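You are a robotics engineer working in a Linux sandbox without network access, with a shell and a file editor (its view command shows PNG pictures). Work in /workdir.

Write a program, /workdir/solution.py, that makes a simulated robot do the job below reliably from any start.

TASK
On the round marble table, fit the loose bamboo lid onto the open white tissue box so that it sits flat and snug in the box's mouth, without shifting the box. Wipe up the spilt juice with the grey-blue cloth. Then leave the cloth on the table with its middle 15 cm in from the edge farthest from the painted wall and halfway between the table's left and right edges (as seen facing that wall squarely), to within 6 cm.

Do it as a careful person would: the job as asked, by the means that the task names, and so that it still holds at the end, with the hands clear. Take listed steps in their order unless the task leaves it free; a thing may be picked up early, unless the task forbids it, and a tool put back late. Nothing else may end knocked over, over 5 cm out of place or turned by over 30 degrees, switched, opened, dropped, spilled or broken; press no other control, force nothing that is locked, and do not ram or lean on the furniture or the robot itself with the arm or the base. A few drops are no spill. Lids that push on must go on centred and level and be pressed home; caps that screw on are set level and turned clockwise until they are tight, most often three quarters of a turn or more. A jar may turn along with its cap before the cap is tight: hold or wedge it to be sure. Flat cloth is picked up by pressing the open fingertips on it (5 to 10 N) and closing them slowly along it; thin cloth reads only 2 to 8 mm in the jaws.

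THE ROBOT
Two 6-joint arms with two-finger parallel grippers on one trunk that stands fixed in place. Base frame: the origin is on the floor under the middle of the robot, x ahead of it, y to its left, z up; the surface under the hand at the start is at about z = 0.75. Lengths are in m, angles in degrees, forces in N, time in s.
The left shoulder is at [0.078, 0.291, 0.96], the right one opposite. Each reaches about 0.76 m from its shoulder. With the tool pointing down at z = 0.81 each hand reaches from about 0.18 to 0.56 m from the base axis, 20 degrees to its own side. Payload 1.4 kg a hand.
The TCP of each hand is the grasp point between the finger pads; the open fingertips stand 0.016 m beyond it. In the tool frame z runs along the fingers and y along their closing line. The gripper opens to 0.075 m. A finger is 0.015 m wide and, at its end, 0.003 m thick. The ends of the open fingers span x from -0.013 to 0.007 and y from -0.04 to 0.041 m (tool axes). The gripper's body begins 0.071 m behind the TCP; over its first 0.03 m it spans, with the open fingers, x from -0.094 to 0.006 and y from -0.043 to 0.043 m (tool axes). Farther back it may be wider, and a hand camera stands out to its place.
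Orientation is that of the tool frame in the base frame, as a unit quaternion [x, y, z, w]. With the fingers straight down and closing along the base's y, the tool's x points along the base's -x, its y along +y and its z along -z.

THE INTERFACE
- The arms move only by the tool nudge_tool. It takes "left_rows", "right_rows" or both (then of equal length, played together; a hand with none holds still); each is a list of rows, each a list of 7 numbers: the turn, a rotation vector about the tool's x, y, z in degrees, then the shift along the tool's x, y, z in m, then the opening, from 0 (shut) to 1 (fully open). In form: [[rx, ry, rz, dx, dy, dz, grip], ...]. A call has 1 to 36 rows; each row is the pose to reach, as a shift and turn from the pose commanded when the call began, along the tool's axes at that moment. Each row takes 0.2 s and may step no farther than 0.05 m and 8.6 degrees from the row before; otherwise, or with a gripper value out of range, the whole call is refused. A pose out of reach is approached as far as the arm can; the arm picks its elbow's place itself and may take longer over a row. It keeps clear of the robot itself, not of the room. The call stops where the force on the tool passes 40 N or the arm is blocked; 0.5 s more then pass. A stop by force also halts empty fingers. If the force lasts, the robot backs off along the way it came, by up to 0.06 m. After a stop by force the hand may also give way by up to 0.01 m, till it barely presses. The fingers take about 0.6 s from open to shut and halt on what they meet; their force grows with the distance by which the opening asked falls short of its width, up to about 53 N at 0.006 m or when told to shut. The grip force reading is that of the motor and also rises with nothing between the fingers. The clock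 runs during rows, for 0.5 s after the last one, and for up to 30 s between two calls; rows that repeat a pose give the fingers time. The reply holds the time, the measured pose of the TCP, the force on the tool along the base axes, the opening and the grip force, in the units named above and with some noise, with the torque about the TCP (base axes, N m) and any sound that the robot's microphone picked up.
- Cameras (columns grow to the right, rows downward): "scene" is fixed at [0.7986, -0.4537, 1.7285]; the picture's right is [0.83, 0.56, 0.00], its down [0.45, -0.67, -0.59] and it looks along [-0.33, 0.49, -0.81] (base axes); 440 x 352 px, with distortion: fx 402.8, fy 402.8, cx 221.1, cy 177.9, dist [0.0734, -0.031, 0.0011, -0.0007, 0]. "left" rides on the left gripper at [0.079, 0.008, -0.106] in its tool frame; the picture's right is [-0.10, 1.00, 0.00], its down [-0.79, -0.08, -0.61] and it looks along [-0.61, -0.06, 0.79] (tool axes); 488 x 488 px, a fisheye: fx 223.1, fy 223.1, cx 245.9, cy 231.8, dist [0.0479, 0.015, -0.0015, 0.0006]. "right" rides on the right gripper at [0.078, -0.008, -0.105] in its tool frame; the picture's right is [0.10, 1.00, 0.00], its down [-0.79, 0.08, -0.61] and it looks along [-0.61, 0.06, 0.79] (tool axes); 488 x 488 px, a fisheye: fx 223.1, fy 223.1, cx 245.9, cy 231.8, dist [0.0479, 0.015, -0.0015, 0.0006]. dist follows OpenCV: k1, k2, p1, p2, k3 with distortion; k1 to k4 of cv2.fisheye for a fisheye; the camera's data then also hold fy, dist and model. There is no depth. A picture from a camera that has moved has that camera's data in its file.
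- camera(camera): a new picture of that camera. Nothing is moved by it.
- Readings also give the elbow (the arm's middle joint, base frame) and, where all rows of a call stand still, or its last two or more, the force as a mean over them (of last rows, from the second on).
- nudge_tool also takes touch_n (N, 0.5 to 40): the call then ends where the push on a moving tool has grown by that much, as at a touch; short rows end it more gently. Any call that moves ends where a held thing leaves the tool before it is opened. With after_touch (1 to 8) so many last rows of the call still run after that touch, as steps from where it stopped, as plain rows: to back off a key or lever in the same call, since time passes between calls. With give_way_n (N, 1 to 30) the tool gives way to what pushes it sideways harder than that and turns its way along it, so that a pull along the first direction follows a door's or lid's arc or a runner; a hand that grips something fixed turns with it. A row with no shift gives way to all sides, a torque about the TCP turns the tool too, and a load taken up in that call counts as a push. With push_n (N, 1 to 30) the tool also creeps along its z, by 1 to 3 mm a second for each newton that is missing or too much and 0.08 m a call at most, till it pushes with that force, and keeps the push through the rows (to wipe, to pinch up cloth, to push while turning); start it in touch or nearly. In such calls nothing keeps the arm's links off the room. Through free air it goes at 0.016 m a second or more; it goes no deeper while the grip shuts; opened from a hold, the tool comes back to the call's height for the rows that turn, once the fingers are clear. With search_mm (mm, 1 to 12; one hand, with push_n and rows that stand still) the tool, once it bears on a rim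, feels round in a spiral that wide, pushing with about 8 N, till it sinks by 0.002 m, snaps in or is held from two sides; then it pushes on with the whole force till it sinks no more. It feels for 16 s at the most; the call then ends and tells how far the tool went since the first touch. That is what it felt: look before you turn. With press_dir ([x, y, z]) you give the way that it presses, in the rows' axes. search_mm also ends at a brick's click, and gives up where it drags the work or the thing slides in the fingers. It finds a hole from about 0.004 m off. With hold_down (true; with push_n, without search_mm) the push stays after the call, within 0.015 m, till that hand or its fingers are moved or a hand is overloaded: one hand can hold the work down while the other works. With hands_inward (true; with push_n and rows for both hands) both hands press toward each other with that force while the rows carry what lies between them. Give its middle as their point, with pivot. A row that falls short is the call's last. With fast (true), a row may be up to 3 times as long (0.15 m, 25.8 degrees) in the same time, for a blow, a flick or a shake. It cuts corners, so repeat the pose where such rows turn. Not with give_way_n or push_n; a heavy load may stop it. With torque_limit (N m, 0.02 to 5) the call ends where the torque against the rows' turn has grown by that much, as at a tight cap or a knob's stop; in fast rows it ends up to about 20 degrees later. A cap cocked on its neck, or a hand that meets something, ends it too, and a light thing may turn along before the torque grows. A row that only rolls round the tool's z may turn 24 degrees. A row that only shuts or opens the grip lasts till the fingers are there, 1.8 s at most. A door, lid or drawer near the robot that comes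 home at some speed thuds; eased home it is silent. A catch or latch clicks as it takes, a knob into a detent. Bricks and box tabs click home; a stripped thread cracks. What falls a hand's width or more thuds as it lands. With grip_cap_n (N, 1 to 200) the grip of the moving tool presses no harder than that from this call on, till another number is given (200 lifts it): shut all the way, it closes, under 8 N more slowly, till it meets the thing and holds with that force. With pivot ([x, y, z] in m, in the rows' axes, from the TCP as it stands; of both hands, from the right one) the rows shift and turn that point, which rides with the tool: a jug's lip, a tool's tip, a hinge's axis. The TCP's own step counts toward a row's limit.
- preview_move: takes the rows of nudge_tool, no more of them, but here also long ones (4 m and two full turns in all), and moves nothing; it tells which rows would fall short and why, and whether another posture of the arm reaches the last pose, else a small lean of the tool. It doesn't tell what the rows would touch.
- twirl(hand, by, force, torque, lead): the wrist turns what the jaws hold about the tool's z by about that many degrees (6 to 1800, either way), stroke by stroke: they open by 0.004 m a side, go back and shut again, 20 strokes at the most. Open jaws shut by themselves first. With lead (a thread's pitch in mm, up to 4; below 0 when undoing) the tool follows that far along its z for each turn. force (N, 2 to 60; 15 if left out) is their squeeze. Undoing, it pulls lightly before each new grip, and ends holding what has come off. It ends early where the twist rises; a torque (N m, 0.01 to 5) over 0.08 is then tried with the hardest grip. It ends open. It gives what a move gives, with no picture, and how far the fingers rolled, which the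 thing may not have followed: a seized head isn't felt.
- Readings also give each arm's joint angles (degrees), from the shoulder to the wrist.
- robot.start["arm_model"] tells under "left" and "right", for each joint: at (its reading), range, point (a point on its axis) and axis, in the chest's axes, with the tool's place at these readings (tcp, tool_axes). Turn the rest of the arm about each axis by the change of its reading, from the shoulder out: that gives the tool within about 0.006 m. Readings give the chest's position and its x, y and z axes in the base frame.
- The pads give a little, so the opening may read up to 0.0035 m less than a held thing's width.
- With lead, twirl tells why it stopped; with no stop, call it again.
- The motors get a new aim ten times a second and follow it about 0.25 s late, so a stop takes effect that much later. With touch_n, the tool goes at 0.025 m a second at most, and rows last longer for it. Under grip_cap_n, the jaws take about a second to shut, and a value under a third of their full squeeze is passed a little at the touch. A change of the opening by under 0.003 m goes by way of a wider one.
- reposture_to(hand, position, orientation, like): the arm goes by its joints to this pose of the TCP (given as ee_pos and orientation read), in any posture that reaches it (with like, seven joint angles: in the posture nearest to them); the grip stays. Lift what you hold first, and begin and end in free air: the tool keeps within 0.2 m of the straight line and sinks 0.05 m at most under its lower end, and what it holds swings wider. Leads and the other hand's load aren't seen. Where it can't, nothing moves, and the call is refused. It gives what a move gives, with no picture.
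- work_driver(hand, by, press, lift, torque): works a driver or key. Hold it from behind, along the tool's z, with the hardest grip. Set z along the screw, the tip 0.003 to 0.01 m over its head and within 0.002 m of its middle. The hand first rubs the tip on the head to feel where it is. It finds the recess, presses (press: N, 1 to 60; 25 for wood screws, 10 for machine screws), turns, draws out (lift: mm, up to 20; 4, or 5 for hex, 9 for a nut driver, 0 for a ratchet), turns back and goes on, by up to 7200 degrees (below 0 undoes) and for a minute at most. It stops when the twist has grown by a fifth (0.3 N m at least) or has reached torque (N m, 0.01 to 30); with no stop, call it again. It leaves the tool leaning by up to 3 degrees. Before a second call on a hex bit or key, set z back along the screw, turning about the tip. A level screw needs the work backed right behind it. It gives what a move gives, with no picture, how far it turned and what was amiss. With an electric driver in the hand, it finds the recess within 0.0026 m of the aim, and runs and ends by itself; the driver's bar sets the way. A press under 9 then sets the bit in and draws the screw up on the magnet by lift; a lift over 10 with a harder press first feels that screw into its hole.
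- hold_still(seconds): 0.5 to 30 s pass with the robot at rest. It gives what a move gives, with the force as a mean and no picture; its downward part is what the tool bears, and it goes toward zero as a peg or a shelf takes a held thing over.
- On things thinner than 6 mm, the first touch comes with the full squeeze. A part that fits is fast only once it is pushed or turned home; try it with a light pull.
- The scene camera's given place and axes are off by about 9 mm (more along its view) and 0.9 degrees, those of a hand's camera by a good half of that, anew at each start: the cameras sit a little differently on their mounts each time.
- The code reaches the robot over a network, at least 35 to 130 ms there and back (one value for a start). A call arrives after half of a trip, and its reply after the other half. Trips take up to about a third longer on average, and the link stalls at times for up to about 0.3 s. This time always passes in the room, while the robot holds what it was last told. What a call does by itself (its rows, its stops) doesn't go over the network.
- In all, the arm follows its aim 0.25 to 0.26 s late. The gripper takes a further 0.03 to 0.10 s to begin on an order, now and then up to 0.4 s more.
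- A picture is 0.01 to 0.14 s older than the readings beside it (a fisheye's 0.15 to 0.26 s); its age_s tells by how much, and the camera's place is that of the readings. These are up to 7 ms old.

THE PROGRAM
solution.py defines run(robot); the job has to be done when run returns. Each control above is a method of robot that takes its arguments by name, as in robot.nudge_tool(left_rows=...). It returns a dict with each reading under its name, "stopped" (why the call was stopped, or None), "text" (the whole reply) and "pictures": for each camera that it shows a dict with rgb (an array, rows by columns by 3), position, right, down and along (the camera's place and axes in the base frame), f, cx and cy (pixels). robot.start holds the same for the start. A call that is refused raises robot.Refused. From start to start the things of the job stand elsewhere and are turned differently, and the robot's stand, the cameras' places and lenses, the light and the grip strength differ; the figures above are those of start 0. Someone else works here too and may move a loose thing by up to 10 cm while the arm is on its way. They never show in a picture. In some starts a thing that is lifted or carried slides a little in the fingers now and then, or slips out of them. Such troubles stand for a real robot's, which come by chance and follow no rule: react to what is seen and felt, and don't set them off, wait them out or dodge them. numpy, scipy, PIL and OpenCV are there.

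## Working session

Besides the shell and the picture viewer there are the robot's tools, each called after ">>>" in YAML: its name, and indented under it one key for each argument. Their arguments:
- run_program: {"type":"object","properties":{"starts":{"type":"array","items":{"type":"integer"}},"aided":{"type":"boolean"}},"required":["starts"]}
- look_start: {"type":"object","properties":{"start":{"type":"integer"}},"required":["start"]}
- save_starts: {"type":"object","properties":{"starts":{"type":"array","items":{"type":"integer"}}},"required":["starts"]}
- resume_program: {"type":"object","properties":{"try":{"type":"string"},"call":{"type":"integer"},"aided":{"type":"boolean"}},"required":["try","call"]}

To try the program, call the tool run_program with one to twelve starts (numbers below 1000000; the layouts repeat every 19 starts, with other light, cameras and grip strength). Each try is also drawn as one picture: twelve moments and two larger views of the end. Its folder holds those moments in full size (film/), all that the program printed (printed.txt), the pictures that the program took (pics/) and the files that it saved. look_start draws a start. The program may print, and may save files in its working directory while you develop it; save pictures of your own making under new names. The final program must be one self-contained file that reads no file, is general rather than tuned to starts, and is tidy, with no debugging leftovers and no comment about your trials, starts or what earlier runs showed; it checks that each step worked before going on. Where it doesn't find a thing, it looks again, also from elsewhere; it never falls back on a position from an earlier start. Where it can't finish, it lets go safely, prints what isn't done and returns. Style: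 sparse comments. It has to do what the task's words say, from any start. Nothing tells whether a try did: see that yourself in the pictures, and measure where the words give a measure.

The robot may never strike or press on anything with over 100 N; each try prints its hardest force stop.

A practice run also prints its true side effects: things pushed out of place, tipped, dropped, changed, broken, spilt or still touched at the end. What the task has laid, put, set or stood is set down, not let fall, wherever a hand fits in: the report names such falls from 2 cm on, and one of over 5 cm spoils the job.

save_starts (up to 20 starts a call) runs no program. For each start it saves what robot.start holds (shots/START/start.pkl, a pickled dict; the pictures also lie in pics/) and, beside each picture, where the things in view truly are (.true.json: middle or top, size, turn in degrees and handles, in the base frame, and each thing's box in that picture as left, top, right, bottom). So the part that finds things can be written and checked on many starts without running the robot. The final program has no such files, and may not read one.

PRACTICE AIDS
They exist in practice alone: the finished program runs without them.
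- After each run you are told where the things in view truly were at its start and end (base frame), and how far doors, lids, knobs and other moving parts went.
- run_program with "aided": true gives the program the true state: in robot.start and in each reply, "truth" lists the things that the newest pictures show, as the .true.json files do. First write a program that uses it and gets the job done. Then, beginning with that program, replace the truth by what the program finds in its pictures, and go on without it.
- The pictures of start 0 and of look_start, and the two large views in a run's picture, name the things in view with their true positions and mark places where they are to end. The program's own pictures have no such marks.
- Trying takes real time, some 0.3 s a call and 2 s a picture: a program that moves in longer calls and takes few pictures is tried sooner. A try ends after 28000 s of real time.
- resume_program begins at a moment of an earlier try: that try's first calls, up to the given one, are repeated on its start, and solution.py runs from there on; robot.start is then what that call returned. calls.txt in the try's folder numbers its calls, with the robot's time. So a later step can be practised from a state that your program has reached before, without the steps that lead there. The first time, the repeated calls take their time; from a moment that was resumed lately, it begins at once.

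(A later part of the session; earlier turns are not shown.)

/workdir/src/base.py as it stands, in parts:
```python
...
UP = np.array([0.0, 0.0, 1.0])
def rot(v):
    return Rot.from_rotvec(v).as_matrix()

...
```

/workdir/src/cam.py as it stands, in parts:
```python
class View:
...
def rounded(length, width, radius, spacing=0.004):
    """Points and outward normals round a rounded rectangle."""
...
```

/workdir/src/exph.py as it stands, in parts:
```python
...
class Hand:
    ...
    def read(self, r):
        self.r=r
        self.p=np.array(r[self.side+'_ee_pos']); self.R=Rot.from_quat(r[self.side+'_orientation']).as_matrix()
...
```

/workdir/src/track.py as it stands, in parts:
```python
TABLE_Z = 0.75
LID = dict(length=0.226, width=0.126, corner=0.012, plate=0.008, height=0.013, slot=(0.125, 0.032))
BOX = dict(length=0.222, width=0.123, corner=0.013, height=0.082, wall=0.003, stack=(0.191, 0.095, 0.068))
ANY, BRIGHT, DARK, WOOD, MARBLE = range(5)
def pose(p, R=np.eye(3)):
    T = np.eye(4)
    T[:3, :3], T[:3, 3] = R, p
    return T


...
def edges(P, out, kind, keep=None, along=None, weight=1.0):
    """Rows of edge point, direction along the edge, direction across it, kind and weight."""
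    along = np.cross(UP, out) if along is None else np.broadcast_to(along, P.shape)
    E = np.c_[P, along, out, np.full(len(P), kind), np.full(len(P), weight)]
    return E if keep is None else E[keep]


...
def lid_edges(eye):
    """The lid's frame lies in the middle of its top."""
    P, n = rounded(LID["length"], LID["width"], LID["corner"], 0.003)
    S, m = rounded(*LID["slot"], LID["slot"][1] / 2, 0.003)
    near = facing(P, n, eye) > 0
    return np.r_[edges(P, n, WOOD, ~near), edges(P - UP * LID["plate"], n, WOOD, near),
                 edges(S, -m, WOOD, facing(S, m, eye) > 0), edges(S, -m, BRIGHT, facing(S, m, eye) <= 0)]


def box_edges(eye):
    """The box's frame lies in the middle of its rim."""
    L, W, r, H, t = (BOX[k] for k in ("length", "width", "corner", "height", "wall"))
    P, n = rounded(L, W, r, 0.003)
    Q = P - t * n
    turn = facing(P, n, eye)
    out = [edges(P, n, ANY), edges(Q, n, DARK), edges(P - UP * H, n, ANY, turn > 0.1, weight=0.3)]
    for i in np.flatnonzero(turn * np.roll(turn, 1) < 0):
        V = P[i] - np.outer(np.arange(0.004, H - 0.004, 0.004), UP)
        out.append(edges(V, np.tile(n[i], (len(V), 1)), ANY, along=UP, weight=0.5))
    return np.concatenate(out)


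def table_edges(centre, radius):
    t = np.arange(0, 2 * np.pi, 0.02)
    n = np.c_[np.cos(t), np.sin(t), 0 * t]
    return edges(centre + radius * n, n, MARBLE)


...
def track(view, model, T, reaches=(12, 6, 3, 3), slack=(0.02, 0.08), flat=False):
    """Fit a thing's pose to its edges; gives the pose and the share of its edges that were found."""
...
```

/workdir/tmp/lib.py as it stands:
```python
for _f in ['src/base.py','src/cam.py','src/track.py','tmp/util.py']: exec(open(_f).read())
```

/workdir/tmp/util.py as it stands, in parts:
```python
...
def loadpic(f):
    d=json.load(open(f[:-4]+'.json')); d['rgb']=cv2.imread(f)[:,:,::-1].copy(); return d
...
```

View /workdir/tmp/g.png

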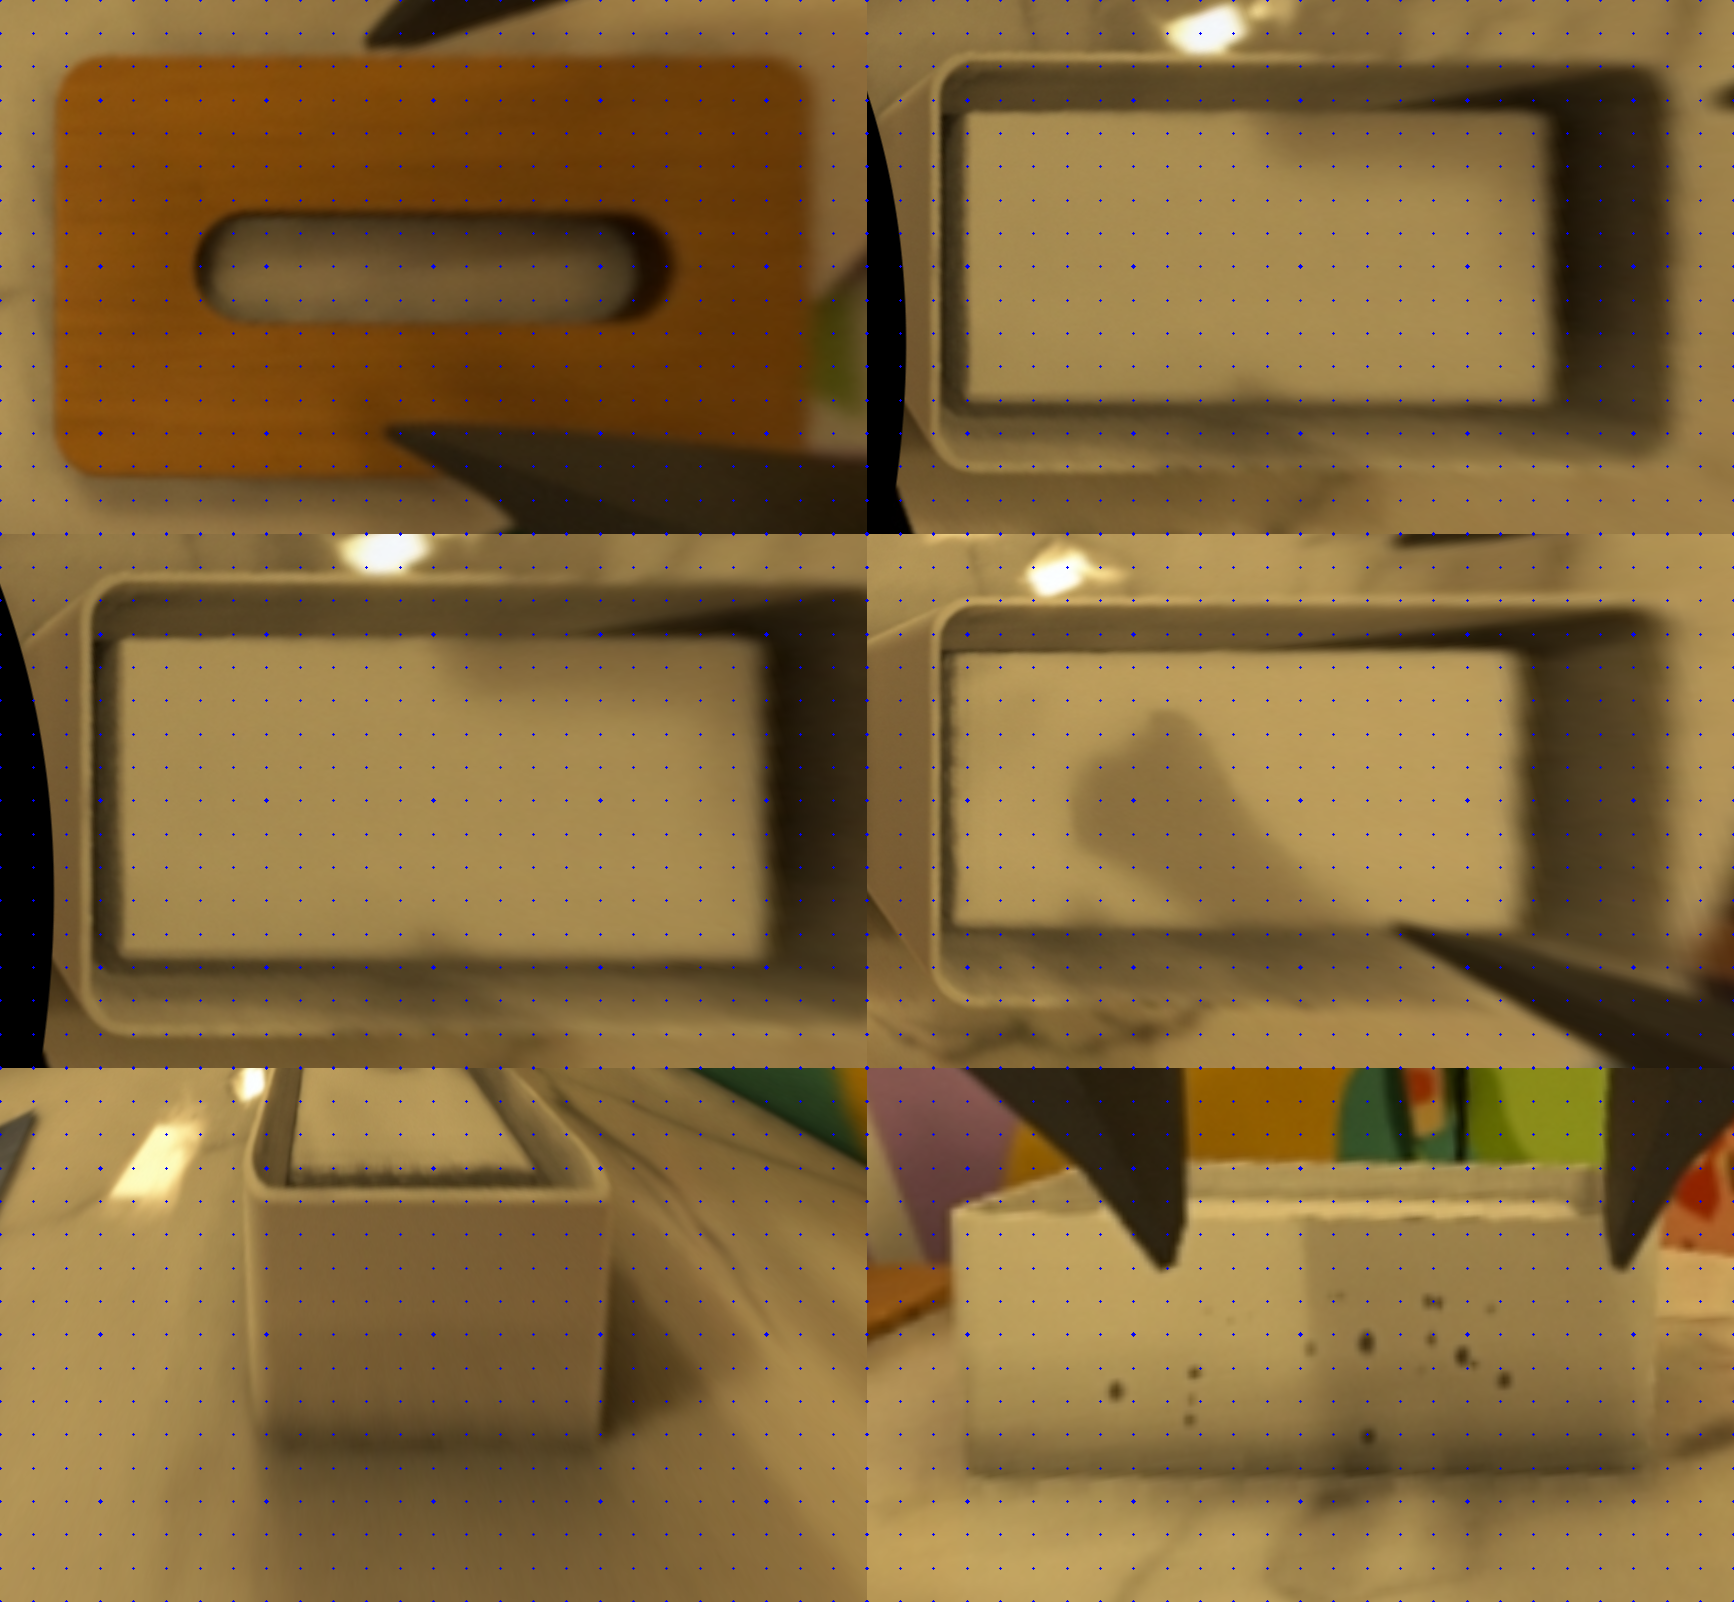

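```bash
cd /workdir; python3 - <<'E'
s=open('src/track.py').read()
s=s.replace('corner=0.012, plate=0.008, height=0.013, slot=(0.125, 0.032))','corner=0.014, plate=0.008, height=0.013, slot=0.144, gap=0.033)')
s=s.replace('S, m = rounded(*LID["slot"], LID["slot"][1] / 2, 0.003)','S, m = rounded(LID["slot"], LID["gap"], LID["gap"] / 2, 0.003)')
s=s.replace('wall=0.003, stack','wall=0.003, taper=0.003, stack')
s=s.replace('''    out = [edges(P, n, ANY), edges(Q, n, DARK), edges(P - UP * H, n, ANY, turn > 0.1, weight=0.3)]
    for i in np.flatnonzero(turn * np.roll(turn, 1) < 0):
        V = P[i] - np.outer(np.arange(0.004, H - 0.004, 0.004), UP)
        out.append(edges(V, np.tile(n[i], (len(V), 1)), ANY, along=UP, weight=0.5))
''','''    foot = P - UP * H - BOX["taper"] * n
    out = [edges(P, n, BRIGHT), edges(Q, n, DARK), edges(foot, n, ANY, turn > 0.15, weight=0.15)]
    for i in np.flatnonzero(turn * np.roll(turn, 1) < 0):
        V = np.linspace(P[i], foot[i], 22)[1:-2]
        out.append(edges(V, np.tile(n[i], (len(V), 1)), ANY, along=UP, weight=0.3))
''')
open('src/track.py','w').write(s)
E
cat > tmp/a.py <<'E'
exec(open('tmp/lib.py').read())
def cal(D,keys,model,files,T0):
    V=[View(loadpic(f'runs/{f}.png')) for f in files]
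    Ts=[track(v,model,T0,(20,16,8,4,3,3))[0] for v in V]
    def sc():
        s=0
        for v,T in zip(V,Ts):
            track(v,model,T,(3,2)); s+=np.average(v.last['w'],weights=v.last['E'][:,10])
        return s/len(V)
    for k in keys:
        x0=D[k]; o=[]
        for d in np.arange(-4,5)*0.0004:
            D[k]=x0+d; o.append((round(sc(),3),round(D[k],4)))
        D[k]=max(o)[1]; print(k,D[k],[float(a) for a,b in o])
    return V,Ts
cal(LID,['slot','gap','corner','plate','width'],lid_edges,['002_start0/pics/004_left','002_start0/pics/006_left','005_start0/pics/006_left','002_start0/pics/008_left','005_start0/pics/016_left'],pose([.483,.372,.755],rot(UP*np.radians(48))))
V,Ts=cal(BOX,['wall','corner','taper','width','wall','corner'],box_edges,['002_start0/pics/015_left','002_start0/pics/019_left','005_start0/pics/030_left','005_start0/pics/034_left','002_start0/pics/017_left'],pose([.633,.137,.823],rot(UP*np.radians(-43))))
c=np.array([.568-.630,.073-.148,0])@rot(UP*np.radians(-45))+[0,0,-.082]
for v,T in zip(V,Ts):
    o=[]
    for r in np.arange(.392,.412,.002):
        track(v,lambda e:np.r_[box_edges(e),table_edges(c,r)],T,(8,4,3,2)); o.append(round(float(v.last['w'].mean()),3))
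    print(o)
E
python3 tmp/a.py
```

```text
slot 0.144 [0.552, 0.554, 0.555, 0.555, 0.555, 0.554, 0.552, 0.548, 0.543]
gap 0.0338 [0.491, 0.508, 0.524, 0.541, 0.555, 0.566, 0.571, 0.567, 0.555]
corner 0.0132 [0.57, 0.572, 0.574, 0.573, 0.571, 0.568, 0.565, 0.562, 0.56]
plate 0.008 [0.561, 0.565, 0.569, 0.572, 0.574, 0.573, 0.569, 0.566, 0.561]
width 0.126 [0.546, 0.564, 0.568, 0.571, 0.574, 0.573, 0.571, 0.567, 0.564]
wall 0.003 [0.257, 0.272, 0.288, 0.321, 0.344, 0.342, 0.323, 0.31, 0.298]
corner 0.0142 [0.335, 0.335, 0.338, 0.342, 0.344, 0.345, 0.346, 0.346, 0.342]
taper 0.0046 [0.347, 0.347, 0.347, 0.346, 0.346, 0.345, 0.345, 0.346, 0.347]
width 0.1238 [0.341, 0.342, 0.343, 0.345, 0.347, 0.346, 0.348, 0.347, 0.347]
wall 0.003 [0.253, 0.269, 0.29, 0.324, 0.348, 0.346, 0.328, 0.314, 0.297]
corner 0.0142 [0.343, 0.345, 0.346, 0.347, 0.348, 0.345, 0.342, 0.339, 0.339]
[0.272, 0.296, 0.316, 0.341, 0.371, 0.388, 0.397, 0.402, 0.394, 0.369]
[0.349, 0.364, 0.382, 0.397, 0.411, 0.417, 0.419, 0.411, 0.403, 0.394]
[0.272, 0.272, 0.272, 0.273, 0.272, 0.273, 0.275, 0.274, 0.275, 0.277]
[0.334, 0.344, 0.358, 0.378, 0.397, 0.414, 0.415, 0.407, 0.4, 0.386]
[0.169, 0.169, 0.169, 0.169, 0.171, 0.17, 0.171, 0.168, 0.168, 0.169]
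```

```bash
cd /workdir; ls -la . src tmp runs; cat src/base.py src/cam.py
```

```text
.:
total 40
drwxr-xr-x  8 agent agent 4096 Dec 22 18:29 .
drwxr-xr-x 22 root  root  4096 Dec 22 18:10 ..
drwxr-xr-x  2 agent agent 4096 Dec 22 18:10 pics
drwxr-xr-x 11 agent agent 4096 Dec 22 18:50 runs
drwxr-xr-x 21 agent agent 4096 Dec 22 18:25 shots
-rw-r--r--  1 agent agent 4644 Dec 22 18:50 solution.py
drwxr-xr-x  2 agent agent 4096 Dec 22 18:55 src
drwxr-xr-x  3 agent agent 4096 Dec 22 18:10 start0
drwxr-xr-x  2 agent agent 4096 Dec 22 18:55 tmp

runs:
total 44
drwxr-xr-x 11 agent agent 4096 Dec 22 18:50 .
drwxr-xr-x  8 agent agent 4096 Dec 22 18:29 ..
drwxr-xr-x  4 agent agent 4096 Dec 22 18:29 002_start0
drwxr-xr-x  4 agent agent 4096 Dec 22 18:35 003_start0
drwxr-xr-x  4 agent agent 4096 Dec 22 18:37 004_start0
drwxr-xr-x  4 agent agent 4096 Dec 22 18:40 005_start0
drwxr-xr-x  4 agent agent 4096 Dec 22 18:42 006_start0
drwxr-xr-x  4 agent agent 4096 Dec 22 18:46 007_start0
drwxr-xr-x  4 agent agent 4096 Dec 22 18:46 007_start3
drwxr-xr-x  4 agent agent 4096 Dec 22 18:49 008_start0
drwxr-xr-x  3 agent agent 4096 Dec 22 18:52 009_start0

src:
total 44
drwxr-xr-x 2 agent agent 4096 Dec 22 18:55 .
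drwxr-xr-x 8 agent agent 4096 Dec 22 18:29 ..
-rw-r--r-- 1 agent agent 1857 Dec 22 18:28 base.py
-rw-r--r-- 1 agent agent 3380 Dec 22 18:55 cam.py
-rw-r--r-- 1 agent agent 2267 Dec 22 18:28 exp1.py
-rw-r--r-- 1 agent agent 1227 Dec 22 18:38 exp2.py
-rw-r--r-- 1 agent agent 1312 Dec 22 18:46 exp3.py
-rw-r--r-- 1 agent agent 1077 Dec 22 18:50 exp4.py
-rw-r--r-- 1 agent agent 1710 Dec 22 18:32 exph.py
-rw-r--r-- 1 agent agent 5958 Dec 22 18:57 track.py

tmp:
total 9604
drwxr-xr-x 2 agent agent    4096 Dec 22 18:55 .
drwxr-xr-x 8 agent agent    4096 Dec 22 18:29 ..
-rw-r--r-- 1 agent agent    1344 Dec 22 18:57 a.py
-rw-r--r-- 1 agent agent 1880617 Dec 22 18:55 g.png
-rw-r--r-- 1 agent agent     630 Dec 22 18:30 grid.py
-rw-r--r-- 1 agent agent    1123 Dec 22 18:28 k.py
-rw-r--r-- 1 agent agent      91 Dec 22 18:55 lib.py
-rw-r--r-- 1 agent agent 2496546 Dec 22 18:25 m0.png
-rw-r--r-- 1 agent agent 1493999 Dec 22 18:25 m1.png
-rw-r--r-- 1 agent agent     428 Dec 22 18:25 mont.py
-rw-r--r-- 1 agent agent     871 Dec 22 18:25 tr.py
-rw-r--r-- 1 agent agent    1544 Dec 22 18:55 util.py
-rw-r--r-- 1 agent agent 1582364 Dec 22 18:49 z.png
-rw-r--r-- 1 agent agent     783 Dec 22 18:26 z.py
-rw-r--r-- 1 agent agent 2326947 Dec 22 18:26 z2.png
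import numpy as np
import cv2
from scipy.spatial.transform import Rotation as Rot
from scipy.optimize import least_squares

UP = np.array([0.0, 0.0, 1.0])

def rot(v):
    return Rot.from_rotvec(v).as_matrix()

def rotvec(R):
    return Rot.from_matrix(R).as_rotvec()

def tool_axes(heading, lean):
    """Fingers down, leaning so that they point toward the heading (radians)."""
    return rot(UP * heading) @ rot([0, -lean, 0]) @ np.diag([-1.0, 1.0, -1.0])

class Chain:
    def __init__(self, model, chest):
        use = [i for i, r in enumerate(model["range"]) if r[1] > r[0]]
        self.use = use
        self.at = np.radians(model["at"])[use]
        self.lo, self.hi = np.radians(model["range"])[use].T
        self.point = np.array(model["point"])[use] + chest
        self.axis = np.array(model["axis"])[use]
        self.tcp = np.array(model["tcp"]) + chest
        self.axes = np.array(model["tool_axes"]).T

    def forward(self, q):
        R, t = np.eye(3), np.zeros(3)
        pts, axs = [], []
        for a, p, d in zip(self.axis, self.point, q - self.at):
            pts.append(R @ p + t); axs.append(R @ a)
            S = cv2.Rodrigues(a * d)[0]
            t = t + R @ (p - S @ p)
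            R = R @ S
        return R @ self.tcp + t, R @ self.axes, np.array(pts), np.array(axs)

    def solve(self, p, R, q=None):
        q = self.at.copy() if q is None else q.copy()
        for _ in range(80):
            fp, fR, pts, axs = self.forward(q)
            e = np.r_[p - fp, 0.2 * cv2.Rodrigues(R @ fR.T)[0].ravel()]
            if np.abs(e).max() < 1e-4:
                break
            J = np.vstack([np.cross(axs, fp - pts).T, 0.2 * axs.T])
            d = np.linalg.solve(J.T @ J + 2e-4 * np.eye(6), J.T @ e)
            q = np.clip(q + d / max(1, np.abs(d).max() / 0.3), self.lo, self.hi)
        return q, np.linalg.norm(e)

class View:
    def __init__(self, pic):
        self.rgb = np.asarray(pic["rgb"])
        self.p = np.array(pic["position"], float)
        self.R = Rot.from_matrix(np.array([pic["right"], pic["down"], pic["along"]], float).T).as_matrix()
        self.f = np.array([pic["f"], pic.get("fy", pic["f"])], float)
        self.c = np.array([pic["cx"], pic["cy"]], float)
        self.k = np.array(pic.get("dist", np.zeros(5)), float)
        self.fisheye = pic.get("model") == "fisheye"
        self.soft = cv2.GaussianBlur(self.rgb.astype(np.float32), (0, 0), 0.6)
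        h, w = self.rgb.shape[:2]
        y, x = np.mgrid[:h, :w]
        self.seen = ((x > 1) & (y > 1) & (x < w - 2) & (y < h - 2)).astype(np.float32)
        if self.fisheye:
            self.seen *= np.hypot(x - self.c[0], y - self.c[1]) < 1.17 * self.f[0]
        t = tint(self.soft)[self.seen > 0]
        pale = t[(t[:, 1] > 0.3) & (t[:, 1] < 0.85) & (np.abs(t[:, 0] - 0.2) < 0.2)]
        self.marble = np.median(pale[pale[:, 2] > np.percentile(pale[:, 2], 90) - 0.45], 0)

    def pixels(self, c):
        k = self.k
        if self.fisheye:
            r = np.hypot(c[..., 0], c[..., 1]) + 1e-12
            t = np.arctan2(r, c[..., 2])
            s = t * t
            d = t * (1 + s * (k[0] + s * (k[1] + s * (k[2] + s * k[3]))))
            xy = c[..., :2] * (d / r)[..., None]
        else:
            z = np.maximum(c[..., 2], 1e-3)
            x, y = c[..., 0] / z, c[..., 1] / z
            s = np.minimum(x * x + y * y, 1.5)
            g = 1 + s * (k[0] + s * (k[1] + s * k[4]))
            xy = np.stack([x * g + 2 * k[2] * x * y + k[3] * (s + 2 * x * x),
                           y * g + k[2] * (s + 2 * y * y) + 2 * k[3] * x * y], -1)
        return xy * self.f + self.c

    def project(self, P):
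        return self.pixels((np.asarray(P) - self.p) @ self.R)

    def rays(self, uv):
        xy = (np.asarray(uv, float).reshape(-1, 2) - self.c) / self.f
        if self.fisheye:
            d = np.hypot(*xy.T) + 1e-12
            t = np.linspace(0, 1.7, 400)
            t = np.interp(d, t * (1 + np.polyval(np.r_[self.k[3::-1], 0], t * t)), t)
            c = np.c_[xy * (np.sin(t) / d)[:, None], np.cos(t)]
        else:
            c = np.c_[cv2.undistortPoints(xy[:, None], np.eye(3), self.k)[:, 0], np.ones(len(xy))]
            c /= np.linalg.norm(c, axis=1)[:, None]
        return c @ self.R.T

    def on_plane(self, uv, z):
        d = self.rays(uv)
        return self.p + d * ((z - self.p[2]) / np.minimum(d[:, 2], -1e-3))[:, None]

def rounded(length, width, radius, spacing=0.004):
    """Points and outward normals round a rounded rectangle."""
    a, b = length / 2 - radius, width / 2 - radius
    pts, nrm = [], []
    corners = [(a, b), (-a, b), (-a, -b), (a, -b)]
    for i, c in enumerate(corners):
        n = max(2, int(round(np.pi / 2 * radius / spacing)))
        for t in (i + (np.arange(n) + 0.5) / n) * np.pi / 2:
            nrm.append((np.cos(t), np.sin(t), 0))
            pts.append((*c, 0))
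        c, e = np.array(c), np.array(corners[(i + 1) % 4])
        n = int(round(np.linalg.norm(e - c) / spacing))
        t = (i + 1) * np.pi / 2
        for s in (np.arange(n) + 0.5) / max(n, 1):
            nrm.append((np.cos(t), np.sin(t), 0))
            pts.append((*(c + s * (e - c)), 0))
    nrm = np.array(nrm)
    return np.array(pts) + radius * nrm, nrm
```

```bash
cd /workdir; cat src/track.py; cat src/exph.py; cat tmp/lib.py tmp/util.py tmp/grid.py
```

```text
TABLE_Z = 0.75
LID = dict(length=0.226, width=0.126, corner=0.014, plate=0.008, height=0.013, slot=0.144, gap=0.033)
BOX = dict(length=0.222, width=0.123, corner=0.013, height=0.082, wall=0.003, taper=0.003, stack=(0.191, 0.095, 0.068))
ANY, BRIGHT, DARK, WOOD, MARBLE = range(5)


def pose(p, R=np.eye(3)):
    T = np.eye(4)
    T[:3, :3], T[:3, 3] = R, p
    return T


def carry(T, P):
    return np.asarray(P) @ T[:3, :3].T + T[:3, 3]


def sample(image, uv):
    uv = np.clip(uv, -50, 5000).astype(np.float32)
    return cv2.remap(image, uv[..., 0], uv[..., 1], cv2.INTER_LINEAR, borderMode=cv2.BORDER_CONSTANT)


def tint(rgb):
    L = np.log(rgb + 3.0)
    return np.stack([L[..., 0] - L[..., 1], L[..., 1] - L[..., 2], L[..., 1]], -1)


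def band(x, lo, hi, soft):
    return np.clip((x - lo) / soft + 0.5, 0, 1) * np.clip((hi - x) / soft + 0.5, 0, 1)


def woody(t):
    return band(t[..., 0], 0.16, 0.6, 0.08) * band(t[..., 1], 0.4, 2.5, 0.2)


def stony(t):
    return band(t[..., 0], -0.08, 0.12, 0.05) * band(t[..., 1], -0.17, 0.25, 0.1) * band(t[..., 2], -0.85, 3, 0.3)


def edges(P, out, kind, keep=None, along=None, weight=1.0):
    """Rows of edge point, direction along the edge, direction across it, kind and weight."""
    along = np.cross(UP, out) if along is None else np.broadcast_to(along, P.shape)
    E = np.c_[P, along, out, np.full(len(P), kind), np.full(len(P), weight)]
    return E if keep is None else E[keep]


def facing(P, n, eye):
    d = eye - P
    return np.sum(n * d, 1) / np.linalg.norm(d, axis=1)


def lid_edges(eye):
    """The lid's frame lies in the middle of its top."""
    P, n = rounded(LID["length"], LID["width"], LID["corner"], 0.003)
    S, m = rounded(LID["slot"], LID["gap"], LID["gap"] / 2, 0.003)
    near = facing(P, n, eye) > 0
    return np.r_[edges(P, n, WOOD, ~near), edges(P - UP * LID["plate"], n, WOOD, near),
                 edges(S, -m, WOOD, facing(S, m, eye) > 0), edges(S, -m, BRIGHT, facing(S, m, eye) <= 0)]


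def box_edges(eye):
    """The box's frame lies in the middle of its rim."""
    L, W, r, H, t = (BOX[k] for k in ("length", "width", "corner", "height", "wall"))
    P, n = rounded(L, W, r, 0.003)
    Q = P - t * n
    turn = facing(P, n, eye)
    foot = P - UP * H - BOX["taper"] * n
    out = [edges(P, n, BRIGHT), edges(Q, n, DARK), edges(foot, n, ANY, turn > 0.15, weight=0.15)]
    for i in np.flatnonzero(turn * np.roll(turn, 1) < 0):
        V = np.linspace(P[i], foot[i], 22)[1:-2]
        out.append(edges(V, np.tile(n[i], (len(V), 1)), ANY, along=UP, weight=0.3))
    return np.concatenate(out)


def table_edges(centre, radius):
    t = np.arange(0, 2 * np.pi, 0.02)
    n = np.c_[np.cos(t), np.sin(t), 0 * t]
    return edges(centre + radius * n, n, MARBLE)


def find_edges(view, E, T, reach):
    """Candidate edges along the normal of each projected model point."""
    uv = view.project(carry(T, E[:, :3]))
    along = view.project(carry(T, E[:, :3] + 1e-4 * E[:, 3:6])) - uv
    across = view.project(carry(T, E[:, :3] + 1e-4 * E[:, 6:9])) - uv
    length = np.linalg.norm(along, axis=1) + 1e-12
    along /= length[:, None]
    n = along[:, ::-1] * [1, -1]
    n *= np.where(np.sum(n * across, 1) < 0, -1, 1)[:, None]
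    s = np.arange(-reach - 3, reach + 3.1, 0.5)
    at = uv[:, None] + s[None, :, None] * n[:, None]
    c = sum(sample(view.soft, at + k * along[:, None]) for k in (-1, 0, 1)) / 3
    g = np.zeros_like(c)
    g[:, 1:-1] = (c[:, 2:] - c[:, :-2]) / (c[:, 2:] + c[:, :-2] + 40).mean(-1, keepdims=True)
    size, rise = np.linalg.norm(g, axis=-1), g.sum(-1) / np.sqrt(3)
    t = tint(c) - view.marble
    inner, outer = np.roll(t, 4, 1), np.roll(t, -4, 1)
    kind = E[:, 9:10]
    score = np.select([kind == BRIGHT, kind == DARK], [-rise, rise], size)
    fits = np.select([kind == WOOD, kind == MARBLE],
                     [woody(inner) * (1 - 0.8 * woody(outer)), stony(inner) * (1 - 0.9 * stony(outer))], 1.0)
    a, b = np.roll(score, 1, 1), np.roll(score, -1, 1)
    peak = (score > a) & (score >= b) & (np.abs(s) <= reach) & (sample(view.seen, at) > 0.99)
    where = s + 0.25 * np.clip((a - b) / np.minimum(a - 2 * score + b, -1e-9), -1, 1)
    merit = peak * fits * np.clip(score - 0.006, 0, None) / (np.abs(score) + 0.03)
    return uv, n, where, merit, np.minimum(1, length * 10)


def track(view, model, T, reaches=(12, 6, 3, 3), slack=(0.02, 0.08), flat=False):
    """Fit a thing's pose to its edges; gives the pose and the share of its edges that were found."""
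    first = T
    prior = 1 / np.r_[[slack[0]] * 3, [slack[1]] * 3] ** 2
    if flat:
        prior[2:5] = 1e12
    for reach in reaches:
        E = model(carry(np.linalg.inv(T), view.p))
        uv = view.project(carry(T, E[:, :3]))
        E = E[sample(view.seen, uv[None])[0] > 0.99] if len(E) else E
        if len(E) < 12:
            return first, 0.0
        uv, n, where, merit, dense = find_edges(view, E, T, reach)
        rows = np.arange(len(E))
        for spread in np.geomspace(0.7 * reach, max(0.25 * reach, 0.7), 6):
            P = carry(T, E[:, :3])
            now = view.project(P)
            gap = where - np.sum(n * (now - uv), 1)[:, None]
            vote = merit * np.exp(-0.5 * (gap / spread) ** 2)
            best = vote.argmax(1)
            r, w = gap[rows, best], vote[rows, best] * E[:, 10] * dense / (1 + spread) ** 2
            D = np.stack([np.sum(n * (view.project(P + 1e-5 * a) - now), 1) for a in np.eye(3)], 1) / 1e-5
            J = np.c_[D, np.cross(P - T[:3, 3], D)]
            off = np.r_[T[:3, 3] - first[:3, 3], rotvec(T[:3, :3] @ first[:3, :3].T)]
            step = np.linalg.solve(J.T @ (J * w[:, None]) + np.diag(prior), J.T @ (w * r) - prior * off)
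            T = pose(T[:3, 3] + step[:3], rot(step[3:]) @ T[:3, :3])
    view.last = dict(E=E, uv=now, n=n, r=r, w=vote[rows, best])
    found = (merit[rows, best] > 0.15) & (np.abs(r) < 1.2)
    return T, float(np.average(found, weights=E[:, 10] * dense))
import pickle
LOG=[]
class Hand:
    def __init__(self, robot, side):
        self.robot, self.side = robot, side
        self.read(robot.start)
        self.cp, self.cR, self.grip = self.p.copy(), self.R.copy(), 1.0
    def read(self, r):
        self.r=r
        self.p=np.array(r[self.side+'_ee_pos']); self.R=Rot.from_quat(r[self.side+'_orientation']).as_matrix()
    def go(self,p=None,R=None,grip=None,step=0.03,hold=2,**kw):
        p=self.cp if p is None else np.array(p,float)
        R=self.cR if R is None else R
        g=self.grip if grip is None else grip
        d=self.cR.T@(p-self.cp); w=np.degrees(rotvec(self.cR.T@R))
        n=int(max(1,np.ceil(np.linalg.norm(d)/step),np.ceil(np.linalg.norm(w)/6)))
        rows=[list(map(float,np.r_[w*k/n,d*k/n,g])) for k in range(1,n+1)]
        rows+=[rows[-1]]*hold
        r=self.robot.nudge_tool(**{self.side+'_rows':rows},**kw)
        self.cp,self.cR,self.grip=p,R,g
        self.read(r); LOG.append(dict(r,cp=p,cR=R,side=self.side))
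        extra=[l for l in r['text'].split('\n') if not l.startswith(('left_','right_','chest','time')) and 'joints allow' not in l]
        print(self.side,'go',p.round(4),'err mm',((self.p-p)*1000).round(1),'deg',np.degrees(rotvec(self.R@R.T)).round(2),'F',r[self.side+'_contact_force'],'op',r[self.side+'_opening'],r[self.side+'_finger_force'],r['stopped'],extra)
        if r['stopped'] or 'out of reach' in r['text']:
            self.cp,self.cR=self.p.copy(),self.R.copy()
        return r
def snap(robot,c):
    r=robot.camera(camera=c); LOG.append(r)
    print('snap',c,[ (t['centre'],t['yaw'],t['tilt'],t['foot_top_z']) for t in r.get('truth',[]) if t['name'] in('bamboo lid','tissue box')])
    return r
for _f in ['src/base.py','src/cam.py','src/track.py','tmp/util.py']: exec(open(_f).read())
import json,glob,pickle,sys,os
import numpy as np,cv2
np.set_printoptions(precision=4,suppress=True,linewidth=200)
def loadpic(f):
    d=json.load(open(f[:-4]+'.json')); d['rgb']=cv2.imread(f)[:,:,::-1].copy(); return d
def draw(v,sets,sc=2,crop=None,gamma=1):
    im=cv2.resize(v.rgb[:,:,::-1],None,fx=sc,fy=sc,interpolation=cv2.INTER_CUBIC)
    if gamma!=1: im=(255*(im/255.)**gamma).astype(np.uint8)
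    im=np.ascontiguousarray(im)
    for uv,col in sets:
        for x,y in (np.asarray(uv)+0.5)*sc-0.5:
            if abs(x)<1e4 and abs(y)<1e4: cv2.circle(im,(int(round(x*4)),int(round(y*4))),3,col,-1,cv2.LINE_AA,2)
    if crop is not None:
        x0,y0,x1,y1=[max(0,int(c*sc)) for c in crop]; im=im[y0:y1,x0:x1]
    return im
def grid(ims,cols,out='tmp/g.png'):
    H=max(i.shape[0] for i in ims);W=max(i.shape[1] for i in ims)
    ims=[cv2.copyMakeBorder(i,0,H-i.shape[0],0,W-i.shape[1],0) for i in ims]
    while len(ims)%cols: ims.append(ims[0]*0)
    cv2.imwrite(out,np.vstack([np.hstack(ims[i:i+cols]) for i in range(0,len(ims),cols)]))
def truth(i):
    T={}
    for c in ['scene','left','right']:
        for t in json.load(open(f'shots/{i}/pics/000_{c}.true.json'))['things']: T[t['name']]=t
    return T
def showfit(v,sc=2,crop=None,gamma=0.8):
    l=v.last; good=l['w']>0.1
    return draw(v,[(l['uv'][good],(0,255,0)),(l['uv'][~good],(0,0,255))],sc,crop,gamma)
def yawdeg(T): return np.degrees(np.arctan2(T[1,0],T[0,0]))
def desc(T): 
    return '%s yaw %.2f tilt %s'%(T[:3,3].round(4),yawdeg(T),np.degrees(T[:2,2]).round(2))
import sys,cv2,numpy as np
# grid.py out cols scale files...
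out,cols,sc=sys.argv[1],int(sys.argv[2]),float(sys.argv[3])
ims=[]
for f in sys.argv[4:]:
    im=cv2.imread(f); im=cv2.resize(im,None,fx=sc,fy=sc,interpolation=cv2.INTER_CUBIC if sc>1 else cv2.INTER_AREA)
    cv2.putText(im,'/'.join(f.split('/')[-3::2])[-30:],(4,14),0,0.45,(0,255,255),1); ims.append(im)
H=max(i.shape[0] for i in ims);W=max(i.shape[1] for i in ims)
ims=[cv2.copyMakeBorder(i,0,H-i.shape[0],0,W-i.shape[1],0) for i in ims]
while len(ims)%cols: ims.append(ims[0]*0)
cv2.imwrite(out,np.vstack([np.hstack(ims[i:i+cols]) for i in range(0,len(ims),cols)]))
```

```bash
cd /workdir; cat tmp/a.py; cat src/exp3.py src/exp4.py; cat shots/0/pics/000_scene.true.json | head -c 3500; ls runs/008_start0/pics runs/007_start3/pics
```

```text
exec(open('tmp/lib.py').read())
def cal(D,keys,model,files,T0):
    V=[View(loadpic(f'runs/{f}.png')) for f in files]
    Ts=[track(v,model,T0,(20,16,8,4,3,3))[0] for v in V]
    def sc():
        s=0
        for v,T in zip(V,Ts):
            track(v,model,T,(3,2)); s+=np.average(v.last['w'],weights=v.last['E'][:,10])
        return s/len(V)
    for k in keys:
        x0=D[k]; o=[]
        for d in np.arange(-4,5)*0.0004:
            D[k]=x0+d; o.append((round(sc(),3),round(D[k],4)))
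        D[k]=max(o)[1]; print(k,D[k],[float(a) for a,b in o])
    return V,Ts
cal(LID,['slot','gap','corner','plate','width'],lid_edges,['002_start0/pics/004_left','002_start0/pics/006_left','005_start0/pics/006_left','002_start0/pics/008_left','005_start0/pics/016_left'],pose([.483,.372,.755],rot(UP*np.radians(48))))
V,Ts=cal(BOX,['wall','corner','taper','width','wall','corner'],box_edges,['002_start0/pics/015_left','002_start0/pics/019_left','005_start0/pics/030_left','005_start0/pics/034_left','002_start0/pics/017_left'],pose([.633,.137,.823],rot(UP*np.radians(-43))))
c=np.array([.568-.630,.073-.148,0])@rot(UP*np.radians(-45))+[0,0,-.082]
for v,T in zip(V,Ts):
    o=[]
    for r in np.arange(.392,.412,.002):
        track(v,lambda e:np.r_[box_edges(e),table_edges(c,r)],T,(8,4,3,2)); o.append(round(float(v.last['w'].mean()),3))
    print(o)
def run(robot):
    T={t['name']:t for t in robot.start['truth']}
    def look(c='left'): T.update({t['name']:t for t in snap(robot,c)['truth']})
    L=Hand(robot,'left'); Rr=Hand(robot,'right')
    r=Rr.go([0.3,-0.25,1.0],tool_axes(0,0))
    for k in range(4):
        print('=== attempt',k)
        for h in [0.06,0.04]:
            lid=np.array(T['bamboo lid']['centre']); y=np.radians((T['bamboo lid']['yaw']+90)%180-90)
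            u=np.array([np.cos(y),np.sin(y),0]);v=np.cross(UP,u)
            R=tool_axes(y,np.radians(35))
            g=lid-0.035*u-0.039*v; g[2]=0.767
            L.go(g+[0,0,h],R,grip=1); look()
        L.go(g+[0,0,-0.01],R,step=0.01)
        L.go(grip=0,hold=5); 
        r=L.go(L.cp+[0,0,0.19],step=0.02); look()
        if r['left_opening']>0.02: break
    box=np.array(T['mouth']['top']); y=-np.pi/4
    u=np.array([np.cos(y),np.sin(y),0]);v=np.cross(UP,u)
    R=tool_axes(y,np.radians(35))
    g=box-0.035*u-0.039*v
    L.go(g+[0,0,0.12],R); look()
    Rr.go([0.45,-0.1,0.95],tool_axes(0.8,0.5),grip=0)
    Rr.go([0.62,-0.03,0.87],tool_axes(0.45,1.1)); look('right')
    L.go(g+[0,0,0.08],R); look();look('right')
    L.go(g+[0,0,0.05],R); look();look('right');look('scene')
    L.go(g+[0,0,0.035],R); look();look('right');look('scene')
    pickle.dump(LOG,open('log.pkl','wb'))
def run(robot):
    L=Hand(robot,'left'); L.grip=0
    s=pickle.load(open('/workdir/shots/0/start.pkl','rb')) if 'arm_model' not in robot.start else robot.start
    print('arm_model' in robot.start)
    C=Chain(s['arm_model']['left'],np.array(s['chest position']))
    L.go(L.cp+[0,0,0.02])
    p0,R0=L.cp.copy(),L.cR.copy()
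    rng=np.random.default_rng(0)
    for name,dq,step in [('joint',[0.8,-2.0,-3.0,3.0,1.2,1.2],0.004),('joint fast',[0.8,-2.0,-3.0,3.0,1.2,1.2],0.012),('vert',None,0.004)]:
        E=[]
        for k in range(7):
            p=p0+rng.normal(size=3)*0.002; R=rot(rng.normal(size=3)*0.008)@R0
            if dq is None: pa,Ra=p+[0,0,0.03],R
            else:
                q,_=C.solve(p,R,np.radians(L.r['left_joint angles'])[C.use]); a=C.forward(q); b=C.forward(q+np.radians(dq))
                pa,Ra=p+b[0]-a[0],b[1]@a[1].T@R
            L.go(pa,Ra,hold=0); L.go(p,R,step=step,hold=1)
            E.append(np.r_[(L.p-p)*1000,np.degrees(rotvec(L.R@R.T))])
        print('RES',name,(pa-p).round(4),'\n',np.array(E).round(2),'\n',np.std(E,0).round(2))
{"time_s": 0.0, "things": [{"name": "bamboo lid", "centre": [0.479, 0.371, 0.756], "size": [0.226, 0.126, 0.013], "yaw": 46.0, "tilt": 0, "foot_top_z": [0.75, 0.763], "box": [239, 123, 317, 164]}, {"name": "mouth", "top": [0.63, 0.148, 0.827], "size": [0.228, 0.128], "yaw": -45.0}, {"name": "microfibre cloth", "centre": [0.338, 0.052, 0.757], "corners": [[0.436, 0.131, 0.757], [0.25, 0.126, 0.757], [0.253, -0.029, 0.763], [0.443, -0.016, 0.753]], "top_z": 0.778, "own_corners": [[0.42, -0.021, 0.772], [0.443, -0.016, 0.753], [0.441, -0.018, 0.757], [0.416, -0.021, 0.757]], "lies_open": 0.26, "box": [143, 160, 226, 225]}, {"name": "round marble table", "top": [0.568, 0.073, 0.75], "size": [0.55, 0.55], "yaw": -45.0}, {"name": "tissue", "centre": [0.628, 0.146, 0.818], "corners": [[0.728, 0.115, 0.818], [0.595, 0.246, 0.818], [0.532, 0.182, 0.818], [0.665, 0.051, 0.818]], "top_z": 0.819, "own_corners": [[0.532, 0.182, 0.818], [0.665, 0.051, 0.818], [0.665, 0.051, 0.819], [0.532, 0.182, 0.819]], "lies_open": 0.55, "box": [264, 173, 317,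 236]}, {"name": "tissue stack", "centre": [0.63, 0.148, 0.786], "size": [0.191, 0.095, 0.064], "yaw": -45.0, "tilt": 0, "foot_top_z": [0.754, 0.818], "box": [263, 173, 318, 239]}, {"name": "tissue box", "centre": [0.63, 0.148, 0.791], "size": [0.222, 0.123, 0.082], "yaw": -45.0, "tilt": 0, "foot_top_z": [0.75, 0.832], "box": [257, 165, 326, 254]}]}runs/007_start3/pics:
000_left.json
000_left.png
000_right.json
000_right.png
000_scene.json
000_scene.png
003_left.json
003_left.png
006_left.json
006_left.png
011_left.json
011_left.png
013_left.json
013_left.png
015_left.json
015_left.png
019_left.json
019_left.png
021_left.json
021_left.png
023_left.json
023_left.png
028_left.json
028_left.png
031_left.json
031_left.png
033_left.json
033_left.png
037_left.json
037_left.png
039_left.json
039_left.png
041_left.json
041_left.png
046_left.json
046_left.png
048_left.json
048_left.png
051_left.json
051_left.png
054_left.json
054_left.png

runs/008_start0/pics:
000_left.json
000_left.png
000_right.json
000_right.png
000_scene.json
000_scene.png
004_left.json
004_left.png
006_left.json
006_left.png
011_left.json
011_left.png
014_left.json
014_left.png
018_right.json
018_right.png
020_left.json
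020_left.png
021_right.json
021_right.png
023_left.json
023_left.png
024_right.json
024_right.png
025_scene.json
025_scene.png
027_left.json
027_left.png
028_right.json
028_right.png
029_scene.json
029_scene.png
```

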